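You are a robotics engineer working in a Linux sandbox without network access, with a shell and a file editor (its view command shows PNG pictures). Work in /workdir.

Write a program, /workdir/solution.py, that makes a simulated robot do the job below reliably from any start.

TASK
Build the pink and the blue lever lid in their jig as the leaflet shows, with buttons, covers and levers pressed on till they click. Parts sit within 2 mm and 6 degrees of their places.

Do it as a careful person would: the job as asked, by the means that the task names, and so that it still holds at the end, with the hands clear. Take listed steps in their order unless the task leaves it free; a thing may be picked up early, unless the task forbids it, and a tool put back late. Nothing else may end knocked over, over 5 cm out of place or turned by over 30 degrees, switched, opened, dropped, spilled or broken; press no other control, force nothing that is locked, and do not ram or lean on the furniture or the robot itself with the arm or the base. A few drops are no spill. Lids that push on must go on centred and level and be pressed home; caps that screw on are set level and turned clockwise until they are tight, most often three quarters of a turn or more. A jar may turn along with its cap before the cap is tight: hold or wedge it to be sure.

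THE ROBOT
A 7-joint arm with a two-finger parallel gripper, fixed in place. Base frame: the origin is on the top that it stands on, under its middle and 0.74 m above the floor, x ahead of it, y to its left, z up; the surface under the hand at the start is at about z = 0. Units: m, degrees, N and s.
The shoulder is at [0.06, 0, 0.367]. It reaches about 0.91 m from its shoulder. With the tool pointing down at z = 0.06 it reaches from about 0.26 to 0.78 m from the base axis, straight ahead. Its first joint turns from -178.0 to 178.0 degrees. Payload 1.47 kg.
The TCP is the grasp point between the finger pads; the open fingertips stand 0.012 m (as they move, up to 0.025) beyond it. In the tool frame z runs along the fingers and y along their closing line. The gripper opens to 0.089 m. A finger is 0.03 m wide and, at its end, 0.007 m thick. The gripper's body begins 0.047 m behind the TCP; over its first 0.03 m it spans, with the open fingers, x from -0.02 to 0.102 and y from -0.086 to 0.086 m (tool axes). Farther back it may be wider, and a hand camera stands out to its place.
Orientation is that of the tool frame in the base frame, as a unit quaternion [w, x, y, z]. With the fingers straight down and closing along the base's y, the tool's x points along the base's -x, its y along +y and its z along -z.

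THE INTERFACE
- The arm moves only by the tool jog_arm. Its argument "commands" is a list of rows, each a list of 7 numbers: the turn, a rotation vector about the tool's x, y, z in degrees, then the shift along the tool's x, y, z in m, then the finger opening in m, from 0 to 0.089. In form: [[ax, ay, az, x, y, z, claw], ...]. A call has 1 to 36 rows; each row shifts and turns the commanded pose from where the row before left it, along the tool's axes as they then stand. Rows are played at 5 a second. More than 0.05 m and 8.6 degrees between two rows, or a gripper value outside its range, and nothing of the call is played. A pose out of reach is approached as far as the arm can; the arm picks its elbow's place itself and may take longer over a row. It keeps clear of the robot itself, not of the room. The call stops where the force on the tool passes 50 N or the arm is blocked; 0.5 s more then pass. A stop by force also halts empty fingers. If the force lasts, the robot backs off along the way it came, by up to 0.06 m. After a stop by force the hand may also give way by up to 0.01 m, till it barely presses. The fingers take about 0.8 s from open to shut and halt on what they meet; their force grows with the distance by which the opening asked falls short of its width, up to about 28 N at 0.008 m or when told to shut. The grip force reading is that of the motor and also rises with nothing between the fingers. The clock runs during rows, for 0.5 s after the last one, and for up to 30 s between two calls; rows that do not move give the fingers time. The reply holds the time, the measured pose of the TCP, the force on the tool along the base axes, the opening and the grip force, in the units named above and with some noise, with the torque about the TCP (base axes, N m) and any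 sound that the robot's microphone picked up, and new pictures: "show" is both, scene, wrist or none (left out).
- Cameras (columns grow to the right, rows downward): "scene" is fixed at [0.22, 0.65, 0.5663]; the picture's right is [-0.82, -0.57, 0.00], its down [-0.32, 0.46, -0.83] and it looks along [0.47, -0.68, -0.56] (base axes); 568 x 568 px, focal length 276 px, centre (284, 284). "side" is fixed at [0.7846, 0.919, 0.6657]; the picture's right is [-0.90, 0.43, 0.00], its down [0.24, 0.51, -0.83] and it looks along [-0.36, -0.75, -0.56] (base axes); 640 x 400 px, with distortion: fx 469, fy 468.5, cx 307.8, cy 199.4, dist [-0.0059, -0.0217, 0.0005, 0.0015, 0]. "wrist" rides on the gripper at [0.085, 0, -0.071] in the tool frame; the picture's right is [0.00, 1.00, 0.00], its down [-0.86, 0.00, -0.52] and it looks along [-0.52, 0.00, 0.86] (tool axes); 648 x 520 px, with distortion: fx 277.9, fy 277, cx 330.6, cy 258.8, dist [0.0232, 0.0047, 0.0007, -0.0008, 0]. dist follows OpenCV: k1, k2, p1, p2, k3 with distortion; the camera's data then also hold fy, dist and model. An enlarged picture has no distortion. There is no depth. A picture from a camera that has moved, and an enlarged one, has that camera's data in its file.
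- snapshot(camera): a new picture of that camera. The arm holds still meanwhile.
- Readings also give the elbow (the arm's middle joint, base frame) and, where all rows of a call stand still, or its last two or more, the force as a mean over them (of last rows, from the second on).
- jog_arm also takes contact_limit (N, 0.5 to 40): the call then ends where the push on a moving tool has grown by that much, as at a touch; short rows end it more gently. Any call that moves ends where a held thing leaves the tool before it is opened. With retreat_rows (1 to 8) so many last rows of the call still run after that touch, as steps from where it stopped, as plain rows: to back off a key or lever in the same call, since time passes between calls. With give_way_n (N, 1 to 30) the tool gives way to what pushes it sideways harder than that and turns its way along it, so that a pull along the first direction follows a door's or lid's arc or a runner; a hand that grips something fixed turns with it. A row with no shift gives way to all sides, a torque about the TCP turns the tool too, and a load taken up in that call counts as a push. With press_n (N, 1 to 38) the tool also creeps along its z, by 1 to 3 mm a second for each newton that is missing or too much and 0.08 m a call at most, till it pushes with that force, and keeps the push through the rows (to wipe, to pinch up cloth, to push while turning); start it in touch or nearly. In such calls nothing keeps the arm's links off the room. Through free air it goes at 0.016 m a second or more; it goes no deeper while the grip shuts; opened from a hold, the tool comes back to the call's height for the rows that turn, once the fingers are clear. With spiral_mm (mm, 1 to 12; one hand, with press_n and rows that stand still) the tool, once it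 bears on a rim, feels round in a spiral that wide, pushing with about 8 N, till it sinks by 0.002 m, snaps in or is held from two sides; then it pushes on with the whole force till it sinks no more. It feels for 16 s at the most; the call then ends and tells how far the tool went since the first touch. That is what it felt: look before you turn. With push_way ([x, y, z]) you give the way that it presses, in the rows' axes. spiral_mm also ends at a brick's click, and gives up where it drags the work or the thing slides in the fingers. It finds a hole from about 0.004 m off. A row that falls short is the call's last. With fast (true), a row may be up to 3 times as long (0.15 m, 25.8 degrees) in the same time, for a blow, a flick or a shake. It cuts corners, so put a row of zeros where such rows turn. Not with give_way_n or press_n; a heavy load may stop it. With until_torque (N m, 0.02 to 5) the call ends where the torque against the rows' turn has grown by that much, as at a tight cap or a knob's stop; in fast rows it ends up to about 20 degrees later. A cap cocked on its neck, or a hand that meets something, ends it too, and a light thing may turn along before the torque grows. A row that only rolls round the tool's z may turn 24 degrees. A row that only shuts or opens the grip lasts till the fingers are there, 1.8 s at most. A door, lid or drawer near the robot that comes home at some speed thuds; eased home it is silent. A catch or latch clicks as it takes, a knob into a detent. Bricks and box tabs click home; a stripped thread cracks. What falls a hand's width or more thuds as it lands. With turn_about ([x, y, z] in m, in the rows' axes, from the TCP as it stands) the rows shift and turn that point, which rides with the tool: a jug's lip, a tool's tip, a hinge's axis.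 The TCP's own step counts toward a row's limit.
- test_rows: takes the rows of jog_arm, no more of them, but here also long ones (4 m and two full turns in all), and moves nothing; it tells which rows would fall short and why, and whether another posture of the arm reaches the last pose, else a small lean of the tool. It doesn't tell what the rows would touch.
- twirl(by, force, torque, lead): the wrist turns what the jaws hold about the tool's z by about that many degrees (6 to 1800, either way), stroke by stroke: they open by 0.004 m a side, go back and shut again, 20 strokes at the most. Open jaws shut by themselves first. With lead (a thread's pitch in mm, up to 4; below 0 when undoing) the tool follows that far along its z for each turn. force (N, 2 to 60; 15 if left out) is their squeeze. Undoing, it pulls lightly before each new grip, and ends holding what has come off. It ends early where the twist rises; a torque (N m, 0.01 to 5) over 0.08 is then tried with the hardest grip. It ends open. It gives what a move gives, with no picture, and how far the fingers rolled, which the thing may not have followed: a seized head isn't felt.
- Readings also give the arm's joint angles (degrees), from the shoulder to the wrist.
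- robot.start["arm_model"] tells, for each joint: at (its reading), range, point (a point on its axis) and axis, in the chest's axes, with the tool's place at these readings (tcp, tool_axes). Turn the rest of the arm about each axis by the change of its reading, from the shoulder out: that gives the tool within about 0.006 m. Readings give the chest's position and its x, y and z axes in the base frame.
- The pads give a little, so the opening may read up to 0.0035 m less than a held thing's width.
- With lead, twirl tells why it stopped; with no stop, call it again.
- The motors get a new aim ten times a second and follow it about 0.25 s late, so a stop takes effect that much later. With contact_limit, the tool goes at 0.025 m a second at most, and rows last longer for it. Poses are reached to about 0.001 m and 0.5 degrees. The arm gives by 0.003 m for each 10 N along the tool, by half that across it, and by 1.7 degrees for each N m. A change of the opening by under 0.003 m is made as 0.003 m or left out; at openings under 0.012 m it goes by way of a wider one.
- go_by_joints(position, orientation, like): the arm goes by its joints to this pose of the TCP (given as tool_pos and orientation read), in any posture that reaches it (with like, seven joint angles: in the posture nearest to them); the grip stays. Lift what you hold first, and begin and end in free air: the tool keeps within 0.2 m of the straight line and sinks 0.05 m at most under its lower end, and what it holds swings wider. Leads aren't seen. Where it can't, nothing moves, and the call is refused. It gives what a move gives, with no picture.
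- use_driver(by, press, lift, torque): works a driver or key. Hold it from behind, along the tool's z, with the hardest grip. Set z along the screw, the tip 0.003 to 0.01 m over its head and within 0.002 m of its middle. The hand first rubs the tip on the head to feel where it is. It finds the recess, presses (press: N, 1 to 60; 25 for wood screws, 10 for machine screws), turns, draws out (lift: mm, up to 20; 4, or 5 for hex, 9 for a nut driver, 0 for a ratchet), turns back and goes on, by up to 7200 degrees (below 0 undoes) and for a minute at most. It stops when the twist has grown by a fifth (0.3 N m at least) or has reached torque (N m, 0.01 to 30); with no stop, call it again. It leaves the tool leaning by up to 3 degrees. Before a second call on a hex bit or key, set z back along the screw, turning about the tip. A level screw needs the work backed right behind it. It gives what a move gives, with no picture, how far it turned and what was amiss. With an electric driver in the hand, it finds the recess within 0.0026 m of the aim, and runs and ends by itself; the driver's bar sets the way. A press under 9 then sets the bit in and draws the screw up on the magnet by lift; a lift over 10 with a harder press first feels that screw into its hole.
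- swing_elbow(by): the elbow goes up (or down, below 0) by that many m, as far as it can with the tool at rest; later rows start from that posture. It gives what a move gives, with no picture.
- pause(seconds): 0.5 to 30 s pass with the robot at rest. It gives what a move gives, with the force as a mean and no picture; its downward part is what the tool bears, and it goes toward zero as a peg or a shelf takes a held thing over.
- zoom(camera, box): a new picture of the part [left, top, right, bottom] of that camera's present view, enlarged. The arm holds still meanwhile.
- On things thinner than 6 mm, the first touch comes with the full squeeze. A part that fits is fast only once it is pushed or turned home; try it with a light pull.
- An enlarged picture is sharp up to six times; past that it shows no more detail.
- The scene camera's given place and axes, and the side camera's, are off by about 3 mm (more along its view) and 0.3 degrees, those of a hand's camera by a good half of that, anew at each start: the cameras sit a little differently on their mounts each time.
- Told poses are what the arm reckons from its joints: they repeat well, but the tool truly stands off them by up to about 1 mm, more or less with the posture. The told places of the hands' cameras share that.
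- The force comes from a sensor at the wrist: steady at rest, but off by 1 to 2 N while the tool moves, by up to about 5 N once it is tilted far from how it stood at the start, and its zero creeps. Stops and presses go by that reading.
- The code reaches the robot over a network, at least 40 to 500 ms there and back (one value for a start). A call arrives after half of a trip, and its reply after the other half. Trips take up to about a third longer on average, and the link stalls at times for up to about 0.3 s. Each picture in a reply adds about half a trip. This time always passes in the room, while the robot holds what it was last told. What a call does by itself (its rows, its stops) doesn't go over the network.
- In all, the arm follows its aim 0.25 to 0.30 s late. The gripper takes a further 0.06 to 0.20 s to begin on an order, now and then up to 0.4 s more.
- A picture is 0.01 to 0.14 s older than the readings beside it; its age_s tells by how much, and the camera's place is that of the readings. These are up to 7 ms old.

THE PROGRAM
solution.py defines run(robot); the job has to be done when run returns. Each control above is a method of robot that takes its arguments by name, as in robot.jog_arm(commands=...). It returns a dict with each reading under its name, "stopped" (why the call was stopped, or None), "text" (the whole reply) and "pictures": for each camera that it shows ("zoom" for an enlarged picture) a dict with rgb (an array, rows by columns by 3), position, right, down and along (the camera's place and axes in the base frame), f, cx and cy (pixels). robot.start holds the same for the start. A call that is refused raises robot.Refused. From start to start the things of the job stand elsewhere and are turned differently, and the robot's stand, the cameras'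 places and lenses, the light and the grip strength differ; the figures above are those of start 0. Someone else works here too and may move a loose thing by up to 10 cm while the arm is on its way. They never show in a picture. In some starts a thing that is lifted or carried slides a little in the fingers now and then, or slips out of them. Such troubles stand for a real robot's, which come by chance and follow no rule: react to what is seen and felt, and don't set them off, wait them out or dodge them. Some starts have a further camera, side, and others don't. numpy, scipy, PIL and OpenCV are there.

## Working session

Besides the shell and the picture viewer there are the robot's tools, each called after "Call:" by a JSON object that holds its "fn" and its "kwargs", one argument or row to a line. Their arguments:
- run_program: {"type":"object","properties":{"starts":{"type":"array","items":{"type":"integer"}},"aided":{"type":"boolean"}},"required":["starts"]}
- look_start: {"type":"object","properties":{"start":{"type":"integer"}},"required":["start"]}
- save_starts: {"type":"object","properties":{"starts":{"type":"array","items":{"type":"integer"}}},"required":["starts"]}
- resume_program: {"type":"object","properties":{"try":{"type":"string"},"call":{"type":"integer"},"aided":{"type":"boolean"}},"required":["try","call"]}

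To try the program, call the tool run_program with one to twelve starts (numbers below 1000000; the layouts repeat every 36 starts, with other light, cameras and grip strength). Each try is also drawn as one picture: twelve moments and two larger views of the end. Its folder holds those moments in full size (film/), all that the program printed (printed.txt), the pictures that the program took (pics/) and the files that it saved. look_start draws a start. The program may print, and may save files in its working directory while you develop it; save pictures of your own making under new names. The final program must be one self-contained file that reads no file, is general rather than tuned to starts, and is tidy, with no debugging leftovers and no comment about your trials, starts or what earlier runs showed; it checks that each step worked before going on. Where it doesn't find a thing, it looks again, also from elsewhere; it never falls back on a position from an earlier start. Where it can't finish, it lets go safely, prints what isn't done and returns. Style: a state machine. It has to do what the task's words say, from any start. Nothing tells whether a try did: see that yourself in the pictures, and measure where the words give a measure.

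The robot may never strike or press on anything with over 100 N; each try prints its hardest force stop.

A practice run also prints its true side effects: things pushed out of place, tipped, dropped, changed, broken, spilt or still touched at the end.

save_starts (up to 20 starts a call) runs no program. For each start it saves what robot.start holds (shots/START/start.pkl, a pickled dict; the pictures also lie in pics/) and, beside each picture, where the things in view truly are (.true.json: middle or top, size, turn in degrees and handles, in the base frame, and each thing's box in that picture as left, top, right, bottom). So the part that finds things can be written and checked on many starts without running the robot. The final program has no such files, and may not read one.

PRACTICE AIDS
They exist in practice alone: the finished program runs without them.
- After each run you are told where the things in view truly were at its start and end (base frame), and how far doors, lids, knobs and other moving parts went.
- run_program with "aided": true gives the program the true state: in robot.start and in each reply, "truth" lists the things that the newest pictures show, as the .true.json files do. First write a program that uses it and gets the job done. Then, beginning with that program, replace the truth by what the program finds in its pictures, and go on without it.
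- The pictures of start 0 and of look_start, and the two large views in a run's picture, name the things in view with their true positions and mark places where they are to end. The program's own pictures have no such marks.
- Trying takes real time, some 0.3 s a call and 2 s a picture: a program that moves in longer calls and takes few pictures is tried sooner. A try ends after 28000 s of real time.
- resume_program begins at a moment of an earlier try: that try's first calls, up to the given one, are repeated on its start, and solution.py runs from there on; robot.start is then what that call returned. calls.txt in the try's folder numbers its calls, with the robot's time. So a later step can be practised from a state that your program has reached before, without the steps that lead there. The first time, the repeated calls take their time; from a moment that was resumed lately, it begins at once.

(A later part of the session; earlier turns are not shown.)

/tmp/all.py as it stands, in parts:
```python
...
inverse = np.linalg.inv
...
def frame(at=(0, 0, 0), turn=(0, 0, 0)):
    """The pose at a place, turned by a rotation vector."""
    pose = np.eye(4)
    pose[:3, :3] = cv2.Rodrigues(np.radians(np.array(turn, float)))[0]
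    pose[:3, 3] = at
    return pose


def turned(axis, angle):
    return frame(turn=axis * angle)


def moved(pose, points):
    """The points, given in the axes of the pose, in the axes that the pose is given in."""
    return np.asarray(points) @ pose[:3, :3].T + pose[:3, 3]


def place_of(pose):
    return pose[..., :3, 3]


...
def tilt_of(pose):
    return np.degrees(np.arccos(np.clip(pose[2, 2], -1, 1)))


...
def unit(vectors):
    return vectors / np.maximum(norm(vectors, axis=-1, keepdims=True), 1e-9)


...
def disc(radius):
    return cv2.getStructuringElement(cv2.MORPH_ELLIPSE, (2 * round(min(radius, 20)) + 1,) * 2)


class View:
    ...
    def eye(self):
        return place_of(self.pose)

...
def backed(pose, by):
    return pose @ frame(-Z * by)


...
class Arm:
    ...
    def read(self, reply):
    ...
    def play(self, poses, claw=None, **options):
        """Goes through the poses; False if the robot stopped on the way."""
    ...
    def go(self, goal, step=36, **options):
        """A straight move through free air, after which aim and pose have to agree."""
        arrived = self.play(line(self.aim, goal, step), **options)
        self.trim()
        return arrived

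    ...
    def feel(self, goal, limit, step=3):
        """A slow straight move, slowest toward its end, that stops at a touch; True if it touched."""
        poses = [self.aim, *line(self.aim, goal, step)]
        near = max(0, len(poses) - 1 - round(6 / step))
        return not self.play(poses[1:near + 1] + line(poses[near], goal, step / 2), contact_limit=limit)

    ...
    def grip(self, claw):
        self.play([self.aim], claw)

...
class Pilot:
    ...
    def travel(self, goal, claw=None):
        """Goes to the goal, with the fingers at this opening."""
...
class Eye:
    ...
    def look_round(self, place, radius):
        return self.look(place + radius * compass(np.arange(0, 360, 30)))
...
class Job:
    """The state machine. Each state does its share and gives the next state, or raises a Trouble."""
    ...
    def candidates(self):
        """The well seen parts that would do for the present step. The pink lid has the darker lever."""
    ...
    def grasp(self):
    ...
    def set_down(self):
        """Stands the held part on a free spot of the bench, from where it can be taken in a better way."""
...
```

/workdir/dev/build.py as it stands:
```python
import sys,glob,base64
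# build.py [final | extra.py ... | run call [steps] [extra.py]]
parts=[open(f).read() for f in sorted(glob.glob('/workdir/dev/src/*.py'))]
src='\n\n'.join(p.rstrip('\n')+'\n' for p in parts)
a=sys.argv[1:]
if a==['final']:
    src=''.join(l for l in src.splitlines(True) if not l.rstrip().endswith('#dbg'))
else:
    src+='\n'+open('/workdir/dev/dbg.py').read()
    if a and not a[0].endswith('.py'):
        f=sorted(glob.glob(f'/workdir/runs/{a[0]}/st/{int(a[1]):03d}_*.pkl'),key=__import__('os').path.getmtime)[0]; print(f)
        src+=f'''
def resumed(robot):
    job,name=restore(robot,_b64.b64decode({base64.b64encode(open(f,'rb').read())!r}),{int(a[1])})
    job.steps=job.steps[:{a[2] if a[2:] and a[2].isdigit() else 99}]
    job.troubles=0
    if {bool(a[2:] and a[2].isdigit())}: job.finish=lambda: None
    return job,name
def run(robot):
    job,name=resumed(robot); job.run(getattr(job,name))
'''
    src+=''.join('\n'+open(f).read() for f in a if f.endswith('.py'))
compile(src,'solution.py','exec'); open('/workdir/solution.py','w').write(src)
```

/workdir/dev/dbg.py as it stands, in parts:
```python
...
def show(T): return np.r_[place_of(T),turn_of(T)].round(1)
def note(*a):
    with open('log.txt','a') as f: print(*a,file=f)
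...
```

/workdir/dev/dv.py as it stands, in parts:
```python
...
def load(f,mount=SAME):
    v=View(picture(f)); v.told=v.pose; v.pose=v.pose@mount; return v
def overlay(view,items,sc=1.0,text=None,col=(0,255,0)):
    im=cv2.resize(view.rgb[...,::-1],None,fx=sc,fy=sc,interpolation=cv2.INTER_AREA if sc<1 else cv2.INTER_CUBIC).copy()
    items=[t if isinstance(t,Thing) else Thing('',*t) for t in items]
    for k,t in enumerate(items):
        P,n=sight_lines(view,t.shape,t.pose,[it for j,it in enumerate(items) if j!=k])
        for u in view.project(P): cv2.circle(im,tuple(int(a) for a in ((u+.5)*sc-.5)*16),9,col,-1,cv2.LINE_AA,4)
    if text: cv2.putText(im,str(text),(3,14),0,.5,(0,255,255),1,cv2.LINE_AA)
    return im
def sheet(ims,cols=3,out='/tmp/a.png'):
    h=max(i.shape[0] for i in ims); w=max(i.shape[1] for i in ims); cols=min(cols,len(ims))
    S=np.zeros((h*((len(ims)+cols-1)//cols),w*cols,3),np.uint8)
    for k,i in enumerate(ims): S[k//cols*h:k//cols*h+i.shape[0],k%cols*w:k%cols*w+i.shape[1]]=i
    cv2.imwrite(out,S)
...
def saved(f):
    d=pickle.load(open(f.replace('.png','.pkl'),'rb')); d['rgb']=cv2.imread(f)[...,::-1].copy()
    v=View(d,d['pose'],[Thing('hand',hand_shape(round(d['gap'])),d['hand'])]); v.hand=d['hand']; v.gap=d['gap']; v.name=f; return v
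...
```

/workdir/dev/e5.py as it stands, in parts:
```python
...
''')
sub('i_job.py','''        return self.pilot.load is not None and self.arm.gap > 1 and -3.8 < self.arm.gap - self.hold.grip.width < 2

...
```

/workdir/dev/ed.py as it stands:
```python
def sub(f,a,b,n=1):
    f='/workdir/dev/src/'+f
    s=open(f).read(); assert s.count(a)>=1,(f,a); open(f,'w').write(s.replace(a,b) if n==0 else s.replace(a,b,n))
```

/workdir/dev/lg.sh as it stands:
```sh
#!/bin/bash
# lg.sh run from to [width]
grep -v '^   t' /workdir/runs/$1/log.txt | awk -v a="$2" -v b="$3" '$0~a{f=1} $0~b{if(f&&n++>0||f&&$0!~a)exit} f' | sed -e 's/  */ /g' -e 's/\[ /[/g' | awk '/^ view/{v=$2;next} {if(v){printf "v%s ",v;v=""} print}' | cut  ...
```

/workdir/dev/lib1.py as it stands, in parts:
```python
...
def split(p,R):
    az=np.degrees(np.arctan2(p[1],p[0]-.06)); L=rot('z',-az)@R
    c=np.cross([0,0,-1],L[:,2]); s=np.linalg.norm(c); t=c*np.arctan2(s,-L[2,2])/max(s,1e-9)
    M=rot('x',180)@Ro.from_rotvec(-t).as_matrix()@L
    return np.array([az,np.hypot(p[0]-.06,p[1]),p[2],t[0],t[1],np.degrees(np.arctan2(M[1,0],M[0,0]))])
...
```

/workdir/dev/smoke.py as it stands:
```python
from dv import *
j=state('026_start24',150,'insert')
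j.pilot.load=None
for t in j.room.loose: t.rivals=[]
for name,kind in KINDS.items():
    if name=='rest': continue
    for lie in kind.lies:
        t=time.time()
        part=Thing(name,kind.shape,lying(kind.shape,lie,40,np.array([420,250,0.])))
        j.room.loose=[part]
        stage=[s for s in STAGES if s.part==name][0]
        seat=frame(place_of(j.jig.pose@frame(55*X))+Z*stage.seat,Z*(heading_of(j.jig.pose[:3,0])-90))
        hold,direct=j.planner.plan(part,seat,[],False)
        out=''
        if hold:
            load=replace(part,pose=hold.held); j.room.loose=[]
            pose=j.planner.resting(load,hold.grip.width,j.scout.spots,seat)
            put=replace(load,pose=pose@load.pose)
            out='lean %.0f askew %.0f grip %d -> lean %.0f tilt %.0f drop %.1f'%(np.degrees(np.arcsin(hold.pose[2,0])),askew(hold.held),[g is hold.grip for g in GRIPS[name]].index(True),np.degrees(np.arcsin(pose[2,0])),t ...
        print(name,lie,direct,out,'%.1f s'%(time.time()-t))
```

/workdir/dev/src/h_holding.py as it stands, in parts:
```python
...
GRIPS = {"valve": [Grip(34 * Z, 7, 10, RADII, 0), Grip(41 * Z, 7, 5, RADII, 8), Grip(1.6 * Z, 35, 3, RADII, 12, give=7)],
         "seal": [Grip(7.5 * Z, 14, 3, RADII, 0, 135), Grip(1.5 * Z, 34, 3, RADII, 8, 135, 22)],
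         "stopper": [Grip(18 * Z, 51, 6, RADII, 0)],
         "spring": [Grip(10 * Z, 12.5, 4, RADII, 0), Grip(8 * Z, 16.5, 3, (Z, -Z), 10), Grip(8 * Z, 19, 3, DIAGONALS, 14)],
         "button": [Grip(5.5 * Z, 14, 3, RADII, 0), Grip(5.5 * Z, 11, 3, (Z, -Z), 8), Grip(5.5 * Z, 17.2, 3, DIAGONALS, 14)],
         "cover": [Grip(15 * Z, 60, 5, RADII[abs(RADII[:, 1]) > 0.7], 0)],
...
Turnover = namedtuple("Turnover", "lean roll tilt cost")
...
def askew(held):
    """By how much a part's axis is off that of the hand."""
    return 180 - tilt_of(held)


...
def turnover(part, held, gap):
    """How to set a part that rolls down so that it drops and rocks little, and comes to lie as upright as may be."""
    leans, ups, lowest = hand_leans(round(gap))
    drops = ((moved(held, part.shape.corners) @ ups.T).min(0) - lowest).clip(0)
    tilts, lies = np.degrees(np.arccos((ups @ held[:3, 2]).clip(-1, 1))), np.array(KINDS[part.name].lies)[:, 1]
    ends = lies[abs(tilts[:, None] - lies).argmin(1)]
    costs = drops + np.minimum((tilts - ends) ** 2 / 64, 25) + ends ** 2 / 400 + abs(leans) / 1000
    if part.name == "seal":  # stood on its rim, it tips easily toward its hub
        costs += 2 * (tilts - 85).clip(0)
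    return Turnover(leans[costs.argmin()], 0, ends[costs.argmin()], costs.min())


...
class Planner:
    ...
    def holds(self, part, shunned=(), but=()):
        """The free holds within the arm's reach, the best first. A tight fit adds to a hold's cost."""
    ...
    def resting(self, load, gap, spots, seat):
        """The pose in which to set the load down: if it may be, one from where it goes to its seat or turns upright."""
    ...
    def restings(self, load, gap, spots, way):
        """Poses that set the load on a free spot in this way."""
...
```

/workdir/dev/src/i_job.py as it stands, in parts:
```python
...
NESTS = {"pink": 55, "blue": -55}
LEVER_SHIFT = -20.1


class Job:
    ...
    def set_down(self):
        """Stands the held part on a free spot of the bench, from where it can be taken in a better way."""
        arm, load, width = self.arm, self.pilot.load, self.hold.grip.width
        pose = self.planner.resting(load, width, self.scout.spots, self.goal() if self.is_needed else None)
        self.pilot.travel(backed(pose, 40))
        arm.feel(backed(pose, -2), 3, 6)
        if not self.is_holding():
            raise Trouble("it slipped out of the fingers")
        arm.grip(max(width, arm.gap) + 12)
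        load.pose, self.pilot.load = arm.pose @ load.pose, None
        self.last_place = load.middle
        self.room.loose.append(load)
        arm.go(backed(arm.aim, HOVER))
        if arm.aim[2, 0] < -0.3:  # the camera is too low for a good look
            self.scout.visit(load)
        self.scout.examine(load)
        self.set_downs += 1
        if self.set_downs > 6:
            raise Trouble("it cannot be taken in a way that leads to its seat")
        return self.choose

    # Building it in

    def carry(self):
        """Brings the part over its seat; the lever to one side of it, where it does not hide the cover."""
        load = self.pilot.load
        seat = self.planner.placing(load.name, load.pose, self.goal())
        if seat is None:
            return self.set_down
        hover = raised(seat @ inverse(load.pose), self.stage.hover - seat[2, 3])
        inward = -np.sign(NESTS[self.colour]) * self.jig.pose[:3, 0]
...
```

```bash
cd /workdir/dev; ./lg.sh 044_start68 'STATE approach seal' 'ZZZ' 220 | head -70
python3 - <<'EOF'
s=open('build.py').read()
s=s.replace("    job.troubles=0\n","    job.troubles=0\n    if {bool(a[2:] and a[2].isdigit())}: job.finish=lambda: None\n")
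open('build.py','w').write(s)
EOF
```

```text
STATE approach seal blue 121 s call 152
v31  seen seal orange [479.5 330.5 11. 0. 180. 0. ] (880, 0.96, 1.0, 0.56) w4.0; doubts
plan seal [479.5 330.5 11. 0. 180. 0. ] [39.3 537.5 32.6 -52.9 18.5 -109.3] open 48 cost 63.6 False
STATE grasp seal blue 126 s call 157
grasped 16.8 [0.4 -0.1 -0.2 -0. -0.2 0.2]
STATE set_down seal blue 130 s call 161
 way Turnover(lean=np.int64(-39), roll=0, tilt=np.int64(90), cost=np.float64(25.451230126792765))
v32  seen seal orange [457.3 393.6 11. 0. 180. 0. ] (1052, 0.93, 1.0, 0.64) w4.0; doubts
STATE choose seal blue 143 s call 174
plan seal [457.3 393.6 11. 0. 180. 0. ] [45. 549. 32.6 -14.5 -54.1 -15. ] open 48 cost 64.5 False
STATE approach seal blue 144 s call 174
v33  seen seal orange [456.8 393.4 11. 0. 180. 0. ] (875, 0.95, 1.0, 0.59) w4.0; doubts
plan seal [456.8 393.4 11. 0. 180. 0. ] [45. 548.5 32.6 -14.5 -54.1 -15. ] open 48 cost 63.5 False
STATE grasp seal blue 149 s call 179
grasped 15.9 [0.1 0.6 0.6 -0. -0.2 -0.2]
STATE set_down seal blue 153 s call 182
 way Turnover(lean=np.int64(-39), roll=0, tilt=np.int64(90), cost=np.float64(25.969907519096356))
v34  seen seal orange [431.3 404.8 11. 0. 180. 0. ] (1033, 0.93, 1.0, 0.65) w3.9; doubts
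v35  lies [431.3 404.8 11. -0. 180. 0. ] 0.57; [431.3 404.7 0. 0. 0. -0. ] 0.25;
STATE choose seal blue 170 s call 199
plan seal [431.3 404.8 11. -0. 180. 0. ] [47.6 538.8 32.6 -7.4 -55.5 -7.6] open 48 cost 64.5 False
STATE approach seal blue 171 s call 199
v36  seen seal orange [430.8 404.5 11. 0. 180. 0. ] (875, 0.95, 1.0, 0.61) w4.0; doubts
plan seal [430.8 404.5 11. 0. 180. 0. ] [47.6 538.2 32.6 -7.4 -55.5 -7.6] open 48 cost 63.6 False
STATE grasp seal blue 177 s call 204
grasped 16.5 [0.2 -0.1 0.7 -0.1 0. 0.2]
STATE set_down seal blue 181 s call 207
 way Turnover(lean=np.int64(-39), roll=0, tilt=np.int64(90), cost=np.float64(25.838200029411468))
v37  seen seal orange [354.4 393.1 17. 30. 86.3 -30. ] (306, 0.86, 1.0, 0.68) w3.9; doubts
STATE choose seal blue 197 s call 217
plan seal [354.4 393.1 17. 30. 86.3 -30. ] [51.8 491. 40.1 56. -0.1 89.9] open 48 cost 32.4 False
STATE approach seal blue 198 s call 217
v38  seen seal orange [354.6 393.3 17. 30. 86.3 -30. ] (536, 0.9, 1.0, 0.68) w4.0; doubts
plan seal [354.6 393.3 17. 30. 86.3 -30. ] [51.7 491.2 40.1 56. -0.1 89.9] open 48 cost 29.7 False
STATE grasp seal blue 203 s call 222
grasped 15.9 [0.3 0.2 -0.6 -0. 0.1 -0.1]
STATE set_down seal blue 207 s call 225
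 way Turnover(lean=np.int64(-11), roll=0, tilt=np.int64(0), cost=np.float64(8.733279586118663))
v39  seen seal orange [441.1 396.3 0. 0. 0. 0. ] (670, 0.95, 1.0, 0.57) w4.0; doubts
STATE choose seal blue 221 s call 236
plan seal [441.1 396.3 0. 0. 0. 0. ] [46.1 549.8 29.4 -0. -0. 83.9] open 28 cost 0.2 True
STATE approach seal blue 221 s call 236
v40  seen seal orange [441. 396.4 0. 0. 0. 0. ] (774, 0.95, 1.0, 0.58) w4.0; doubts
plan seal [441. 396.4 0. 0. 0. 0. ] [46.1 549.8 29.4 -0. -0. 83.9] open 28 cost 0.0 True
STATE grasp seal blue 223 s call 239
grasped 13.5 [-0. -0.4 0.5 0. 0.1 -0.1]
STATE carry seal blue 227 s call 242
STATE line_up seal blue 230 s call 244
v41 held [-0.2 -0.1 -0. ] [-0. 0. 0.] 0.43
base valve [0.2 -0.1 0. ] [0. 0. -0.] 0.61
STATE insert seal blue 232 s call 246
insert 0 height 16.1 off [0. 0.8 -0.2 0.1 0.1 30.4]
STATE release seal blue 238 s call 248
v42 seated [-0.3 1.1 -0.1 -0.1 -0.2 -0. ] 0.63 216
STATE next_step seal blue 241 s call 252
STATE finish 241 s call 252
```

```bash
cd /workdir/dev; sed -i 's/costs += 2 \* (tilts - 85).clip(0)/costs += 3 * (tilts - 77).clip(0)/' src/h_holding.py; python3 smoke.py | grep -B1 'seal (0, 180' | cut -c1-200
cat > x_flip.py <<'EOF'
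# keeps turning the seal over; an upright seal is turned upside down on purpose
_next_carry = Job.carry
_FL=[0]
def carry(self):
    _FL[0]+=1
    if _FL[0]>6: return _next_carry(self)
    arm=self.arm; load=self.pilot.load
    spot=np.array([440,400,0.])
    # put it down upright, take it with a large lean and drop it from beyond its rim
    self.set_down()
    seal=self.candidates()[0]
    for h in self.planner.holds(seal):
        if h.grip is GRIPS['seal'][1] and askew(h.held)>49 and h.pose[2,0]>0: break
    self.part,self.hold,self.direct=seal,h,False
    self.grasp()
    pose=next(self.planner.restings(self.pilot.load,34,self.scout.spots,Turnover(-50,0,None,0)))
    self.pilot.travel(backed(pose,40)); arm.go(pose); arm.grip(48); self.pilot.load=None; arm.go(backed(arm.aim,60))
    self.last_place=place_of(pose); self.set_downs=0; note('FLIPPED')
    return self.choose
Job.carry=carry
EOF
python3 build.py 043_start68 152 1 x_flip.py
```

```text
  way Turnover(lean=np.int64(-47), roll=0, tilt=np.int64(90), cost=np.float64(46.48324706693391))
seal (0, 180, 0) False lean 56 askew 124 grip 1 -> lean -47 tilt 77 drop 23.5 1.4 s
/workdir/runs/043_start68/st/152_approach.pkl
```

Call:
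{"fn": "resume_program", "kwargs": {
  "try": "043_start68",
  "call": 152
}}

```text
start 68: the program crashed; ended at 234 s after 0 calls; force stops 0; side effects: none; picture: runs/045_start68/film.png
truly, at the start (base frame, m): lid valve middle [0.54, 0.195, 0.023], turned -44.0 degrees; valve seal middle [0.516, 0.348, 0.006], turned -11.0 degrees; lid stopper middle [0.625, 0.507, 0.012], turned -84.0 degrees; valve spring middle [0.584, 0.247, 0.008], turned 135.0 degrees; lid valve middle [0.348, -0.151, 0.023], turned 121.0 degrees; valve seal middle [0.154, -0.084, 0.006], turned -54.0 degrees; lid stopper middle [0.271, -0.036, 0.012], turned -123.0 degrees; valve spring middle [0.377, -0.002, 0.008], turned -48.0 degrees; valve button middle [0.591, 0.305, 0.006], turned 18.0 degrees; lid cover middle [0.463, 0.13, 0.014], turned -152.0 degrees; lid lever middle [0.737, 0.404, 0.005], turned 121.0 degrees; valve button middle [0.423, 0.009, 0.006], turned 67.0 degrees; lid cover middle [0.207, 0.109, 0.014], turned -176.0 degrees; lid lever middle [0.382, 0.139, 0.005], turned -144.0 degrees; leaflet middle [0.595, -0.002, 0.133], turned -133.0 degrees
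truly, at the end (base frame, m): 
Traceback (most recent call last):
  File "solution.py", line 2079, in run
    job,name=resumed(robot); job.run(getattr(job,name))
                             ~~~~~~~^^^^^^^^^^^^^^^^^^^
  File "solution.py", line 1611, in run
    snap(self, state)  #dbg
    ~~~~^^^^^^^^^^^^^
  File "solution.py", line 2057, in snap
    b=_io.BytesIO(); _P(b).dump((job,state.__name__,_N[0]))
                     ~~~~~~~~~~^^^^^^^^^^^^^^^^^^^^^^^^^^^^
AttributeError: Can't get local object 'resumed.<locals>.<lambda>'
```

```bash
cd /workdir/dev; python3 - <<'EOF'
s=open('build.py').read()
s=s.replace("job.finish=lambda: None","Job.finish=lambda self: None")
open('build.py','w').write(s)
EOF
python3 build.py 043_start68 152 1 x_flip.py
```

```text
/workdir/runs/043_start68/st/152_approach.pkl
```

Call:
{"fn": "resume_program", "kwargs": {
  "try": "043_start68",
  "call": 152
}}

```text
start 68: the program ran to its end; ended at 877 s after 369 calls; force stops 0; side effects: none; picture: runs/046_start68/film.png
truly, at the start (base frame, m): lid valve middle [0.54, 0.195, 0.023], turned -44.0 degrees; valve seal middle [0.516, 0.348, 0.006], turned -11.0 degrees; lid stopper middle [0.625, 0.507, 0.012], turned -84.0 degrees; valve spring middle [0.584, 0.247, 0.008], turned 135.0 degrees; lid valve middle [0.348, -0.151, 0.023], turned 121.0 degrees; valve seal middle [0.154, -0.084, 0.006], turned -54.0 degrees; lid stopper middle [0.271, -0.036, 0.012], turned -123.0 degrees; valve spring middle [0.377, -0.002, 0.008], turned -48.0 degrees; valve button middle [0.591, 0.305, 0.006], turned 18.0 degrees; lid cover middle [0.463, 0.13, 0.014], turned -152.0 degrees; lid lever middle [0.737, 0.404, 0.005], turned 121.0 degrees; valve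 button middle [0.423, 0.009, 0.006], turned 67.0 degrees; lid cover middle [0.207, 0.109, 0.014], turned -176.0 degrees; lid lever middle [0.382, 0.139, 0.005], turned -144.0 degrees; leaflet middle [0.595, -0.002, 0.133], turned -133.0 degrees
truly, at the end (base frame, m): lid valve middle [0.41, 0.247, 0.035], turned -29.0 degrees; valve seal middle [0.374, 0.373, 0.006], turned 102.0 degrees; lid stopper middle [0.625, 0.507, 0.012], turned -84.0 degrees; valve spring middle [0.584, 0.247, 0.008], turned 135.0 degrees; lid valve middle [0.332, 0.17, 0.035], turned 178.0 degrees; valve seal middle [0.41, 0.247, 0.022], turned -111.0 degrees; lid stopper middle [0.271, -0.036, 0.012], turned -123.0 degrees; valve button middle [0.591, 0.305, 0.006], turned 18.0 degrees; lid cover middle [0.463, 0.13, 0.014], turned -152.0 degrees; lid lever middle [0.737, 0.404, 0.005], turned 121.0 degrees; valve button middle [0.423, 0.009, 0.006], turned 67.0 degrees; lid cover middle [0.207, 0.109, 0.014], turned -176.0 degrees; lid lever middle [0.382, 0.139, 0.005], turned -144.0 degrees
seal of the blue lid: a move ended early (stopped in row 5: the held thing left the tool; the commanded pose is now the measured one)
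seal of the blue lid: it cannot be taken in a way that leads to its seat
seal of the blue lid: it cannot be taken in a way that leads to its seat
seal of the blue lid: it cannot be taken in a way that leads to its seat
seal of the blue lid: it cannot be taken in a way that leads to its seat
seal of the blue lid: it cannot be taken in a way that leads to its seat
seal of the blue lid: it cannot be taken in a way that leads to its seat
Not done: seal of the blue lid
```

```bash
cd /workdir/dev; grep -E 'seen.*seal|FLIPPED|TROUBLE|grasped|way ' /workdir/runs/046_start68/log.txt | sed -e 's/  */ /g' -e 's/np\.[a-z0-9]*//g' | cut -c1-130 | head -90
```

```text
 seen seal orange [479.5 330.4 11. 0. 180. 0. ] (879, 0.96, 1.0, 0.55) w4.0; doubts
grasped 16.8 [-0.3 0.2 -0. -0.1 0. -0.1]
 way Turnover(lean=(-47), roll=0, tilt=(90), cost=(46.31748459102474))
 seen seal orange [477.4 357.6 11. 0. 180. 0. ] (1124, 0.94, 1.0, 0.64) w3.5; doubts
 seen seal orange [477.5 357.9 11. 0. 180. 0. ] (879, 0.95, 1.0, 0.55) w4.0; doubts
grasped 15.9 [ 0.9 0.2 -0.1 0. -0. 0.3]
 way Turnover(lean=(-47), roll=0, tilt=(90), cost=(47.187112069966965))
 seen seal orange [475.2 401.4 11. 0. 180. 0. ] (1005, 0.95, 1.0, 0.62) w3.8; doubts
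 seen seal orange [475.5 401.8 11. 0. 180. 0. ] (877, 0.95, 1.0, 0.56) w4.0; doubts
grasped 15.9 [ 0.4 -0.4 -0.3 0.1 -0.1 0.2]
 way Turnover(lean=(-47), roll=0, tilt=(90), cost=(46.82388242498896))
 seen seal orange [584.1 352.6 0. 0. 0. 0. ] (953, 0.96, 1.0, 0.66) w1.6; button red [591.7 302.9 0. 0. 0. 0. ] (235, 0.91, 1.0, 0
 seen seal orange [583.5 353. 0. 0. 0. 0. ] (775, 0.95, 1.0, 0.57) w4.0; button red [590.9 303.6 0. 0. 0. 0. ] (179, 0.91, 0.98, 0
grasped 14.1 [ 0.6 0.7 0.1 0.1 0.2 -0. ]
 way Turnover(lean=(0), roll=0, tilt=(0), cost=(0.0010261834711917152))
TROUBLE a move ended early (stopped in row 5: the held thing left the tool; the commanded pose is now the measured one) 
 seen rest black [683.6 318.6 0. 0. 0. 134.6] (1575, 0.85, 1.0, 0.53) w1.8; stopper pink [625.5 506. 0. 0. 0. 0. ] (2411, 0.94, 0.
 seen seal orange [540. 350.3 0. 0. 0. 0. ] (771, 0.95, 1.0, 0.59) w4.0; doubts
grasped 13.5 [-0.8 -0.1 0.8 -0.2 -0.2 -0. ]
 way Turnover(lean=(0), roll=0, tilt=(0), cost=(0.0010252953001816112))
 seen seal orange [528.5 355.3 0. 0. 0. 0. ] (770, 0.95, 1.0, 0.59) w4.0; doubts
grasped 16.5 [-0.1 0.2 0.5 -0.2 0.1 0. ]
FLIPPED
 seen stopper pink [625.6 505.1 0. 0. 0. 0. ] (2476, 0.97, 1.0, 0.65) w1.5; seal orange [489. 428. 11. 0. 180. 0.] (954, 0.97, 1.0
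 seen seal orange [489.1 427.9 11. 0. 180. 0. ] (874, 0.95, 1.0, 0.63) w4.0; doubts
grasped 16.8 [-0.3 0.1 -0.3 -0.1 0.1 -0.1]
 way Turnover(lean=(-46), roll=0, tilt=(90), cost=(46.13659127280621))
 seen seal orange [549.2 374.2 11. 0. 180. 0. ] (1052, 0.94, 1.0, 0.75) w3.4; doubts [591. 303.]
 seen seal orange [549.6 374. 11. 0. 180. 0. ] (878, 0.95, 1.0, 0.6) w4.0; doubts
grasped 16.8 [ 1.1 -0.2 0.1 -0.2 0.1 -0.1]
 way Turnover(lean=(-46), roll=0, tilt=(90), cost=(47.46003438120549))
 seen seal orange [535.9 329.7 11. 0. 180. 0. ] (1112, 0.94, 1.0, 0.69) w3.7; doubts
 seen seal orange [536. 330.3 11. 0. 180. 0. ] (877, 0.96, 1.0, 0.59) w4.0; doubts [591. 303.]
grasped 16.8 [ 0.4 0.2 -0.7 0.1 -0.1 0.1]
 way Turnover(lean=(-47), roll=0, tilt=(90), cost=(46.524922045838565))
 seen seal orange [497.7 335.2 11. 0. 180. 0. ] (1006, 0.94, 1.0, 0.72) w3.4; doubts
 seen seal orange [497.5 335. 11. 0. 180. 0. ] (877, 0.95, 1.0, 0.59) w4.0; doubts
grasped 16.8 [-0.1 0.1 -0.4 -0.2 0. -0. ]
 way Turnover(lean=(-47), roll=0, tilt=(90), cost=(46.27079855501238))
 seen seal orange [523.5 316.1 11. 0. 180. 0. ] (1104, 0.94, 1.0, 0.66) w3.6; doubts
 seen seal orange [523.6 316.1 11. 0. 180. 0. ] (878, 0.96, 1.0, 0.55) w4.0; doubts
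grasped 16.8 [-0.1 -0.2 -0.2 0.1 0. 0. ]
 way Turnover(lean=(-47), roll=0, tilt=(90), cost=(46.42600807809826))
 seen seal orange [512.6 348.9 11. 0. 180. 0. ] (1013, 0.93, 1.0, 0.7) w3.5; doubts
 seen seal orange [512.9 348.6 11. 0. 180. 0. ] (877, 0.95, 1.0, 0.58) w4.0; doubts
grasped 15.9 [ 1. 0.1 -0.1 0.1 0.1 -0.2]
 way Turnover(lean=(-46), roll=0, tilt=(90), cost=(47.289957954285406))
 seen seal orange [518. 307.4 11. 0. 180. 0. ] (1119, 0.95, 1.0, 0.63) w3.7; doubts
 seen seal orange [518.1 307.8 11. 0. 180. 0. ] (879, 0.95, 1.0, 0.58) w4.0; doubts [591. 304.]
grasped 16.5 [ 0.9 -0.4 -0.7 0.1 0.1 0.1]
 way Turnover(lean=(-46), roll=0, tilt=(90), cost=(46.60730753760457))
 seen seal orange [494.6 341.1 11. 0. 180. 0. ] (1018, 0.94, 1.0, 0.71) w3.5; doubts
TROUBLE it cannot be taken in a way that leads to its seat 
 seen seal orange [494.9 340.9 11. 0. 180. 0. ] (877, 0.95, 1.0, 0.6) w4.0; doubts
grasped 15.9 [ 0.3 -0.1 0. 0.1 -0.2 -0.1]
 way Turnover(lean=(-47), roll=0, tilt=(90), cost=(47.198456307599415))
 seen seal orange [520.8 315.3 11. 0. 180. 0. ] (1103, 0.94, 1.0, 0.65) w3.6; doubts
TROUBLE it cannot be taken in a way that leads to its seat 
 seen seal orange [520.8 316. 11. 0. 180. 0. ] (878, 0.95, 1.0, 0.57) w4.0; doubts
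grasped 16.5 [ 1.2 -0.8 -0. 0. -0. -0.2]
 way Turnover(lean=(-47), roll=0, tilt=(90), cost=(47.379650866935236))
 seen seal orange [500. 331.9 11. 0. 180. 0. ] (1003, 0.94, 1.0, 0.7) w3.4; doubts
TROUBLE it cannot be taken in a way that leads to its seat 
 seen seal orange [500.2 331.8 11. 0. 180. 0. ] (876, 0.96, 1.0, 0.53) w4.0; doubts
grasped 16.5 [-0.1 -0.4 0.2 0. 0. -0.1]
 way Turnover(lean=(-47), roll=0, tilt=(90), cost=(46.666332588108354))
 seen seal orange [476.2 357.3 11. 0. 180. 0. ] (1042, 0.94, 1.0, 0.66) w3.6; doubts
TROUBLE it cannot be taken in a way that leads to its seat 
 seen seal orange [475.6 357.5 11. 0. 180. 0. ] (875, 0.95, 1.0, 0.58) w4.0; doubts
grasped 16.8 [ 1.3 0.1 0.2 -0.1 0.1 0.1]
 way Turnover(lean=(-47), roll=0, tilt=(90), cost=(47.70679292645729))
 seen seal orange [426.3 407.8 11. 0. 180. 0. ] (1032, 0.93, 1.0, 0.71) w3.6; doubts
TROUBLE it cannot be taken in a way that leads to its seat 
 seen seal orange [425.8 407.6 11. 0. 180. 0. ] (872, 0.94, 1.0, 0.64) w4.0; doubts
grasped 16.8 [ 1. 0.6 -1.1 0. -0. 0. ]
 way Turnover(lean=(-47), roll=0, tilt=(90), cost=(46.53501641407742))
 seen seal orange [374.2 371.8 11. 0. 180. 0. ] (1058, 0.93, 1.0, 0.63) w3.8; doubts
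TROUBLE it cannot be taken in a way that leads to its seat 
```

```bash
cd /workdir/dev; cat > /tmp/e.py <<'EOF'
from ed import sub
sub('h_holding.py','''    if part.name == "seal":  # stood on its rim, it tips easily toward its hub
        costs += 3 * (tilts - 77).clip(0)
''','')
sub('i_job.py','''        arm.grip(max(width, arm.gap) + 12)
        load.pose, self.pilot.load''','''        if load.name == "seal" and tilt_of(arm.pose @ load.pose) > 60:
            self.tip_over()
        arm.grip(max(width, arm.gap) + 12)
        load.pose, self.pilot.load''')
sub('i_job.py','''    # Building it in
''','''    def tip_over(self):
        """Loosens the grip on a seal that stands on its rim, and draws it aside so that it tips toward its disc."""
        arm, pivot = self.arm, frame(moved(self.pilot.load.pose, self.hold.grip.centre))
        way = -unit((arm.pose @ self.pilot.load.pose)[:3, 2] * (1, 1, 0))
        arm.grip(self.hold.grip.width - LOOSE)
        poses = [frame(17 * (np.sin(angle) * way + (np.cos(angle) - 1) * Z) - 3 * angle * Z) @ arm.aim
                 @ pivot @ turned(Y, 8 * angle) @ inverse(pivot) for angle in np.linspace(0.1, 0.8, 8)]
        arm.play(poses)
        self.eye.look_round(moved(arm.pose @ pivot, 0 * Z), 40)  #dbg

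    # Building it in
''')
sub('i_job.py','LEVER_SHIFT = -20.1\n','LEVER_SHIFT = -20.1\nLOOSE = 3\n')
EOF
PYTHONPATH=. python3 /tmp/e.py; python3 smoke.py | grep -B1 'seal (0, 180' | cut -c1-200; sed -i 's/_FL\[0\]>6/_FL[0]>4/' x_flip.py; python3 build.py 043_start68 152 1 x_flip.py
```

```text
  way Turnover(lean=np.int64(-29), roll=0, tilt=np.int64(90), cost=np.float64(20.681247673108878))
seal (0, 180, 0) False lean 56 askew 124 grip 1 -> lean -29 tilt 95 drop 0.0 6.8 s
/workdir/runs/043_start68/st/152_approach.pkl
```

Call:
{"fn": "resume_program", "kwargs": {
  "try": "043_start68",
  "call": 152
}}

```text
start 68: the program ran to its end; ended at 777 s after 355 calls; force stops 0; side effects: none; picture: runs/047_start68/film.png
truly, at the start (base frame, m): lid valve middle [0.54, 0.195, 0.023], turned -44.0 degrees; valve seal middle [0.516, 0.348, 0.006], turned -11.0 degrees; lid stopper middle [0.625, 0.507, 0.012], turned -84.0 degrees; valve spring middle [0.584, 0.247, 0.008], turned 135.0 degrees; lid valve middle [0.348, -0.151, 0.023], turned 121.0 degrees; valve seal middle [0.154, -0.084, 0.006], turned -54.0 degrees; lid stopper middle [0.271, -0.036, 0.012], turned -123.0 degrees; valve spring middle [0.377, -0.002, 0.008], turned -48.0 degrees; valve button middle [0.591, 0.305, 0.006], turned 18.0 degrees; lid cover middle [0.463, 0.13, 0.014], turned -152.0 degrees; lid lever middle [0.737, 0.404, 0.005], turned 121.0 degrees; valve button middle [0.423, 0.009, 0.006], turned 67.0 degrees; lid cover middle [0.207, 0.109, 0.014], turned -176.0 degrees; lid lever middle [0.382, 0.139, 0.005], turned -144.0 degrees; leaflet middle [0.595, -0.002, 0.133], turned -133.0 degrees
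truly, at the end (base frame, m): lid valve middle [0.41, 0.247, 0.035], turned -29.0 degrees; valve seal middle [0.305, 0.489, 0.006], turned -175.0 degrees; lid stopper middle [0.625, 0.507, 0.012], turned -84.0 degrees; valve spring middle [0.584, 0.247, 0.008], turned 135.0 degrees; lid valve middle [0.332, 0.17, 0.035], turned 178.0 degrees; valve seal middle [0.41, 0.247, 0.022], turned -111.0 degrees; lid stopper middle [0.271, -0.036, 0.012], turned -123.0 degrees; valve button middle [0.591, 0.305, 0.006], turned 18.0 degrees; lid cover middle [0.463, 0.13, 0.014], turned -152.0 degrees; lid lever middle [0.737, 0.404, 0.005], turned 121.0 degrees; valve button middle [0.423, 0.009, 0.006], turned 67.0 degrees; lid cover middle [0.207, 0.109, 0.014], turned -176.0 degrees; lid lever middle [0.382, 0.139, 0.005], turned -144.0 degrees
seal of the blue lid: it cannot be taken in a way that leads to its seat
seal of the blue lid: it cannot be taken in a way that leads to its seat
seal of the blue lid: a move ended early (stopped in row 1: the held thing left the tool; the commanded pose is now the measured one)
seal of the blue lid: it cannot be taken in a way that leads to its seat
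seal of the blue lid: it cannot be taken in a way that leads to its seat
seal of the blue lid: it cannot be taken in a way that leads to its seat
seal of the blue lid: it cannot be taken in a way that leads to its seat
Not done: seal of the blue lid
```

```bash
cd /workdir/dev; grep -E 'seen.*seal|FLIPPED|TROUBLE' /workdir/runs/047_start68/log.txt | sed -e 's/  */ /g' -e 's/np\.[a-z0-9]*//g' | cut -c1-70 | head -40;  awk '/STATE set_down seal blue/{f++} f>=1&&f<=3' /workdir/runs/047_start68/log.txt | grep -E '^   t|view|set_down' | cut -c1-140 | head -40;  python3 - <<'EOF'
from dv import *
L=open('/workdir/runs/047_start68/log.txt').read().splitlines()
vs=[int(l.split()[1]) for i,l in enumerate(L[:-1]) if l.startswith('   view') and L[i+1].startswith('   t')]
sheet([overlay(saved(f'/workdir/runs/047_start68/v{n:03d}.png'),[],0.6,n) for n in vs[:6]])
EOF
```

```text
 seen seal orange [479.6 330.5 11. 0. 180. 0. ] (881, 0.96, 1.0, 0.56)
 seen seal orange [452.5 384. 11. 0. 180. 0. ] (1079, 0.94, 1.0, 0.68)
 seen seal orange [452.2 384. 11. 0. 180. 0. ] (879, 0.96, 1.0, 0.53) 
 seen seal orange [428.6 446.6 11. 0. 180. 0. ] (1046, 0.93, 1.0, 0.67
 seen seal orange [429.4 446.6 11. 0. 180. 0. ] (875, 0.95, 1.0, 0.61)
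 seen seal orange [471.6 403.6 11. 0. 180. 0. ] (1007, 0.94, 1.0, 0.6)
 seen seal orange [472.3 403.6 11. 0. 180. 0. ] (875, 0.95, 1.0, 0.58)
 seen seal orange [537.4 341.2 11. 0. 180. 0. ] (1090, 0.94, 1.0, 0.63
 seen seal orange [537.3 341.8 11. 0. 180. 0. ] (876, 0.95, 1.0, 0.56)
 seen seal orange [477.1 405.2 11. 0. 180. 0. ] (1011, 0.94, 1.0, 0.67
 seen seal orange [476.9 405.8 11. 0. 180. 0. ] (877, 0.96, 1.0, 0.6) 
 seen seal orange [432.5 447.9 11. 0. 180. 0. ] (1039, 0.93, 1.0, 0.64
 seen seal orange [433.1 448.3 11. 0. 180. 0. ] (875, 0.95, 1.0, 0.61)
 seen seal orange [474. 407.3 11. 0. 180. 0. ] (998, 0.94, 1.0, 0.64) 
TROUBLE it cannot be taken in a way that leads to its seat 
 seen seal orange [474.5 407.3 11. 0. 180. 0. ] (875, 0.95, 1.0, 0.6) 
 seen seal orange [516.2 363. 11. 0. 180. 0. ] (1087, 0.95, 1.0, 0.59)
TROUBLE it cannot be taken in a way that leads to its seat 
 seen seal orange [516.2 363.9 11. 0. 180. 0. ] (880, 0.95, 1.0, 0.56)
TROUBLE a move ended early (stopped in row 1: the held thing left the 
 seen seal orange [436.7 528.5 11. 0. 180. 0. ] (855, 0.97, 1.0, 0.74)
 seen seal orange [436.3 528.8 11. 0. 180. 0. ] (877, 0.95, 1.0, 0.53)
 seen seal orange [341. 525.1 11. 0. 180. 0. ] (977, 0.95, 1.0, 0.66) 
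TROUBLE it cannot be taken in a way that leads to its seat 
 seen seal orange [340.6 525.6 11. 0. 180. 0. ] (881, 0.96, 1.0, 0.52)
 seen seal orange [276.1 542.7 11. 0. 180. 0. ] (1023, 0.94, 1.0, 0.66
TROUBLE it cannot be taken in a way that leads to its seat 
 seen seal orange [275.8 543.2 11. 0. 180. 0. ] (879, 0.95, 1.0, 0.5) 
 seen seal orange [232.3 539.9 11. 0. 180. 0. ] (1127, 0.94, 1.0, 0.68
TROUBLE it cannot be taken in a way that leads to its seat 
 seen seal orange [232.6 539.7 11. 0. 180. 0. ] (873, 0.95, 1.0, 0.61)
 seen seal orange [305.5 488.2 11. 0. 180. 0. ] (1126, 0.95, 1.0, 0.63
TROUBLE it cannot be taken in a way that leads to its seat 
STATE set_down seal blue 15 s call 161
   t253.8 [  44.1  555.8   74.5  -51.3   22.9 -114.1] J [ 63.  70.  -4.  58. -36.  93. 142.] F [-1.2  0.5  0.1] g16.8   
   t255.0 [  42.6  554.2   74.8  -31.2   17.9 -107. ] J [ 58.  56.  -6.  78. -23.  72. 129.] F [-0.5  1.   0.2] g16.8   
   t256.2 [ 41.1 553.5  75.  -11.8  12.9 -99.9] J [ 50.  47.  -7.  91.  -7.  56. 109.] F [ 0.2  0.9 -0.3] g16.8   
   t257.6 [ 39.6 553.7  75.2   8.3   7.4 -92.7] J [40. 43. -3. 98. 13. 48. 80.] F [ 0.3  1.7 -0.8] g16.8   
   t259.0 [ 38.  553.   74.9  28.    2.1 -85.2] J [ 26.  44.   4. 100.  33.  49.  51.] F [ 1.1  1.5 -0.9] g16.8   
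   t259.8 [ 38.1 552.7  65.2  28.    2.2 -85.3] J [ 26.  45.   4. 100.  33.  48.  51.] F [ 0.8  1.4 -0.8] g16.8   
   t262.4 [ 39.9 552.   30.1  28.1   1.3 -87.2] J [27. 49.  6. 99. 35. 44. 50.] F [ 0.6  1.4 -0.5] g16.8  stopped in row 9: the force on the
   t263.4 [ 39.9 551.9  30.   28.1   1.3 -87.2] J [27. 49.  6. 99. 35. 44. 50.] F [ 0.9  1.4 -1. ] g30.9   
   t265.6 [ 39.1 553.4  28.4  21.6   1.6 -86.2] J [ 31.  48.   2. 100.  31.  40.  54.] F [-2.2  3.1  4.2] g30.3   
   t266.7 [ 39.1 553.5  28.4  21.8   1.5 -86.2] J [ 31.  48.   2. 100.  31.  40.  54.] F [-1.9  3.   4.1] g30.3   
   view 32
   t268.5 [ 39.1 553.3  28.3  21.8   1.5 -86.2] J [ 31.  48.   2. 100.  31.  40.  54.] F [ 0.9  1.2 -1.1] g45.6   
   t269.6 [ 36.6 553.7  80.8  21.7   2.5 -83.7] J [ 29.  41.   1. 102.  29.  46.  55.] F [ 0.8  1.7 -0.6] g45.6   
   t271.2 [ 36.5 553.5 209.6  21.6   2.4 -83.8] J [ 30.  27.  -1. 101.  25.  60.  62.] F [ 0.8  1.5 -0.9] g88.8   
   t273.7 [  45.5  650.4  210.3   -0.    -0.  -150.1] J [ 46.  42.  -1.  76.   1.  62. 150.] F [ 0.1  1.  -0.4] g88.8   
   t274.9 [  45.5  650.3  210.3    0.1   -0.1 -149.9] J [ 46.  42.  -1.  76.   1.  62. 150.] F [-0.1  0.9 -0.5] g88.8   
   view 33
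   t278.4 [  45.5  650.4  210.3    0.1   -0.1 -149.9] J [ 46.  42.  -1.  76.   1.  62. 150.] F [-0.   0.9 -0.6] g47.7   
   t279.9 [  50.4  567.6  210.2  -52.4   19.3 -110.1] J [ 71.  54.  -5.  65. -38.  98. 134.] F [-1.6  0.5  0.5] g47.7   
   t282.1 [  50.3  567.6   67.   -52.6   19.4 -110.1] J [ 70.  71.  -5.  58. -37.  90. 140.] F [-1.4  0.   0.6] g47.7   
   t283.2 [  50.3  567.5   66.9  -52.6   19.4 -110.1] J [ 70.  71.  -5.  58. -37.  90. 140.] F [-1.3  0.2  0.5] g47.7   
   view 34
   t285.4 [  53.1  502.2   76.1  -51.6   21.9 -112.9] J [ 73.  58.  -4.  81. -36.  85. 149.] F [-1.5  0.7  0.6] g47.7   
   t286.5 [  53.1  502.2   76.   -51.6   21.9 -112.9] J [ 73.  58.  -4.  81. -36.  85. 149.] F [-1.5  0.6  0.6] g47.7   
   view 35
   t288.6 [  50.3  567.4   66.7  -52.6   19.4 -110.1] J [ 70.  71.  -6.  58. -36.  90. 140.] F [-1.1  1.2  0.5] g47.7   
   t293.6 [  45.4  551.9   32.5  -54.    14.7 -105.2] J [ 66.  69.  -5.  68. -40.  82. 143.] F [-1.3  0.8  0.1] g47.7   
   t295.7 [  45.4  551.8   32.9  -54.1   14.7 -105.2] J [ 66.  69.  -6.  69. -40.  82. 143.] F [-1.1  1.3  1.5] g16.5   
   t297.5 [  50.2  567.9   66.5  -52.6   19.3 -110.2] J [ 70.  71.  -5.  58. -37.  90. 140.] F [-1.8  0.7  0.4] g16.5   
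STATE set_down seal blue 54 s call 190
   t298.5 [  50.2  567.    74.7  -52.7   19.3 -110. ] J [ 70.  70.  -5.  59. -37.  90. 140.] F [-1.1  1.2 -0.2] g16.5   
   t300.5 [  48.9  570.6   74.5  -32.4   15.  -104.3] J [ 64.  57.  -7.  77. -24.  71. 128.] F [-0.9  0.8 -0.4] g16.5   
   t301.9 [ 47.4 573.8  75.6 -12.1  10.6 -98. ] J [ 57.  49.  -7.  88.  -8.  56. 107.] F [-0.6  1.  -0.4] g16.5   
   t303.2 [ 46.  578.2  74.8   7.7   6.5 -92.1] J [46. 46. -3. 92. 12. 49. 81.] F [ 0.3  0.9 -0.6] g16.5   
   t304.6 [ 44.5 581.3  75.4  28.    2.1 -85.9] J [33. 48.  3. 92. 32. 52. 54.] F [ 1.5  1.2 -0.6] g16.5   
   t305.4 [ 44.4 581.5  65.8  27.9   2.  -85.7] J [33. 49.  3. 92. 32. 51. 54.] F [ 1.   1.7 -1. ] g16.5   
   t308.0 [ 46.4 580.6  30.1  27.8   1.1 -87.7] J [34. 53.  5. 91. 34. 47. 53.] F [ 1.   1.2 -0.2] g16.5  stopped in row 9: the force on the
   t309.2 [ 46.3 580.4  30.2  27.8   1.1 -87.6] J [34. 53.  5. 91. 34. 47. 53.] F [ 1.2  1.7 -0.6] g31.2   
   t311.5 [ 45.6 581.6  28.1  21.8   1.4 -86.6] J [38. 52.  1. 93. 30. 44. 57.] F [-2.   2.6  4.2] g31.2   
```

View /tmp/a.png

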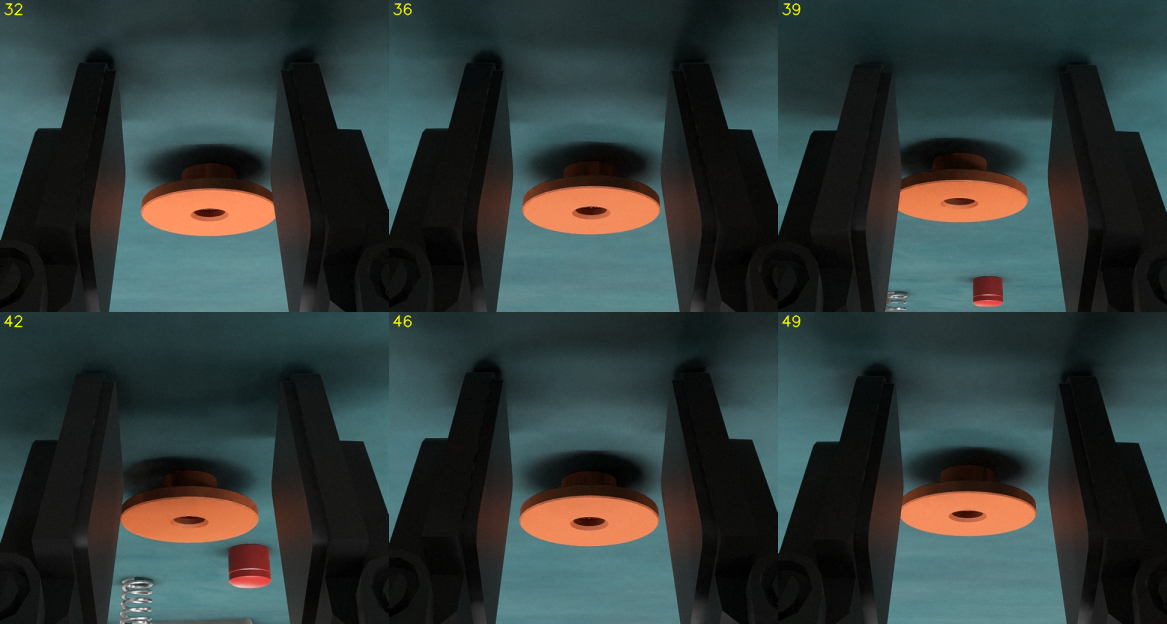

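```bash
cd /workdir/dev; cat > x_seal.py <<'EOF'
def set_down(self):
    arm, load, width = self.arm, self.pilot.load, self.hold.grip.width
    def shot(): self.eye.look_round(moved(arm.pose @ load.pose, 3*Z), 35)
    shot()
    pose = self.planner.resting(load, width, self.scout.spots, None)
    self.pilot.travel(backed(pose, 40)); shot()
    arm.feel(backed(pose, -2), 3, 6); shot()
    note('HELD', show(load.pose), show(arm.pose@load.pose))
    for g in (20,23,26,29,32,35):
        arm.grip(g); shot()
Job.set_down=set_down
EOF
python3 build.py 047_start68 161 1 x_seal.py
```

```text
/workdir/runs/047_start68/st/161_set_down.pkl
```

Call:
{"fn": "resume_program", "kwargs": {
  "try": "047_start68",
  "call": 161
}}

```text
start 68: the program ran to its end; ended at 282 s after 31 calls; force stops 0; side effects: none; picture: runs/048_start68/film.png
truly, at the start (base frame, m): lid valve middle [0.54, 0.195, 0.023], turned -44.0 degrees; valve seal middle [0.516, 0.348, 0.006], turned -11.0 degrees; lid stopper middle [0.625, 0.507, 0.012], turned -84.0 degrees; valve spring middle [0.584, 0.247, 0.008], turned 135.0 degrees; lid valve middle [0.348, -0.151, 0.023], turned 121.0 degrees; valve seal middle [0.154, -0.084, 0.006], turned -54.0 degrees; lid stopper middle [0.271, -0.036, 0.012], turned -123.0 degrees; valve spring middle [0.377, -0.002, 0.008], turned -48.0 degrees; valve button middle [0.591, 0.305, 0.006], turned 18.0 degrees; lid cover middle [0.463, 0.13, 0.014], turned -152.0 degrees; lid lever middle [0.737, 0.404, 0.005], turned 121.0 degrees; valve button middle [0.423, 0.009, 0.006], turned 67.0 degrees; lid cover middle [0.207, 0.109, 0.014], turned -176.0 degrees; lid lever middle [0.382, 0.139, 0.005], turned -144.0 degrees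; leaflet middle [0.595, -0.002, 0.133], turned -133.0 degrees
truly, at the end (base frame, m): lid valve middle [0.41, 0.247, 0.035], turned -29.0 degrees; valve seal middle [0.454, 0.385, 0.006], turned -10.0 degrees; lid stopper middle [0.625, 0.507, 0.012], turned -84.0 degrees; valve spring middle [0.584, 0.247, 0.008], turned 135.0 degrees; lid valve middle [0.332, 0.17, 0.035], turned 178.0 degrees; valve seal middle [0.41, 0.247, 0.022], turned -111.0 degrees; lid stopper middle [0.271, -0.036, 0.012], turned -123.0 degrees; valve button middle [0.591, 0.305, 0.006], turned 18.0 degrees; lid cover middle [0.463, 0.13, 0.014], turned -152.0 degrees; lid lever middle [0.737, 0.404, 0.005], turned 121.0 degrees; valve button middle [0.423, 0.009, 0.006], turned 67.0 degrees; lid cover middle [0.207, 0.109, 0.014], turned -176.0 degrees; lid lever middle [0.382, 0.139, 0.005], turned -144.0 degrees; leaflet middle [0.595, -0.002, 0.133], turned -133.0 degrees
```

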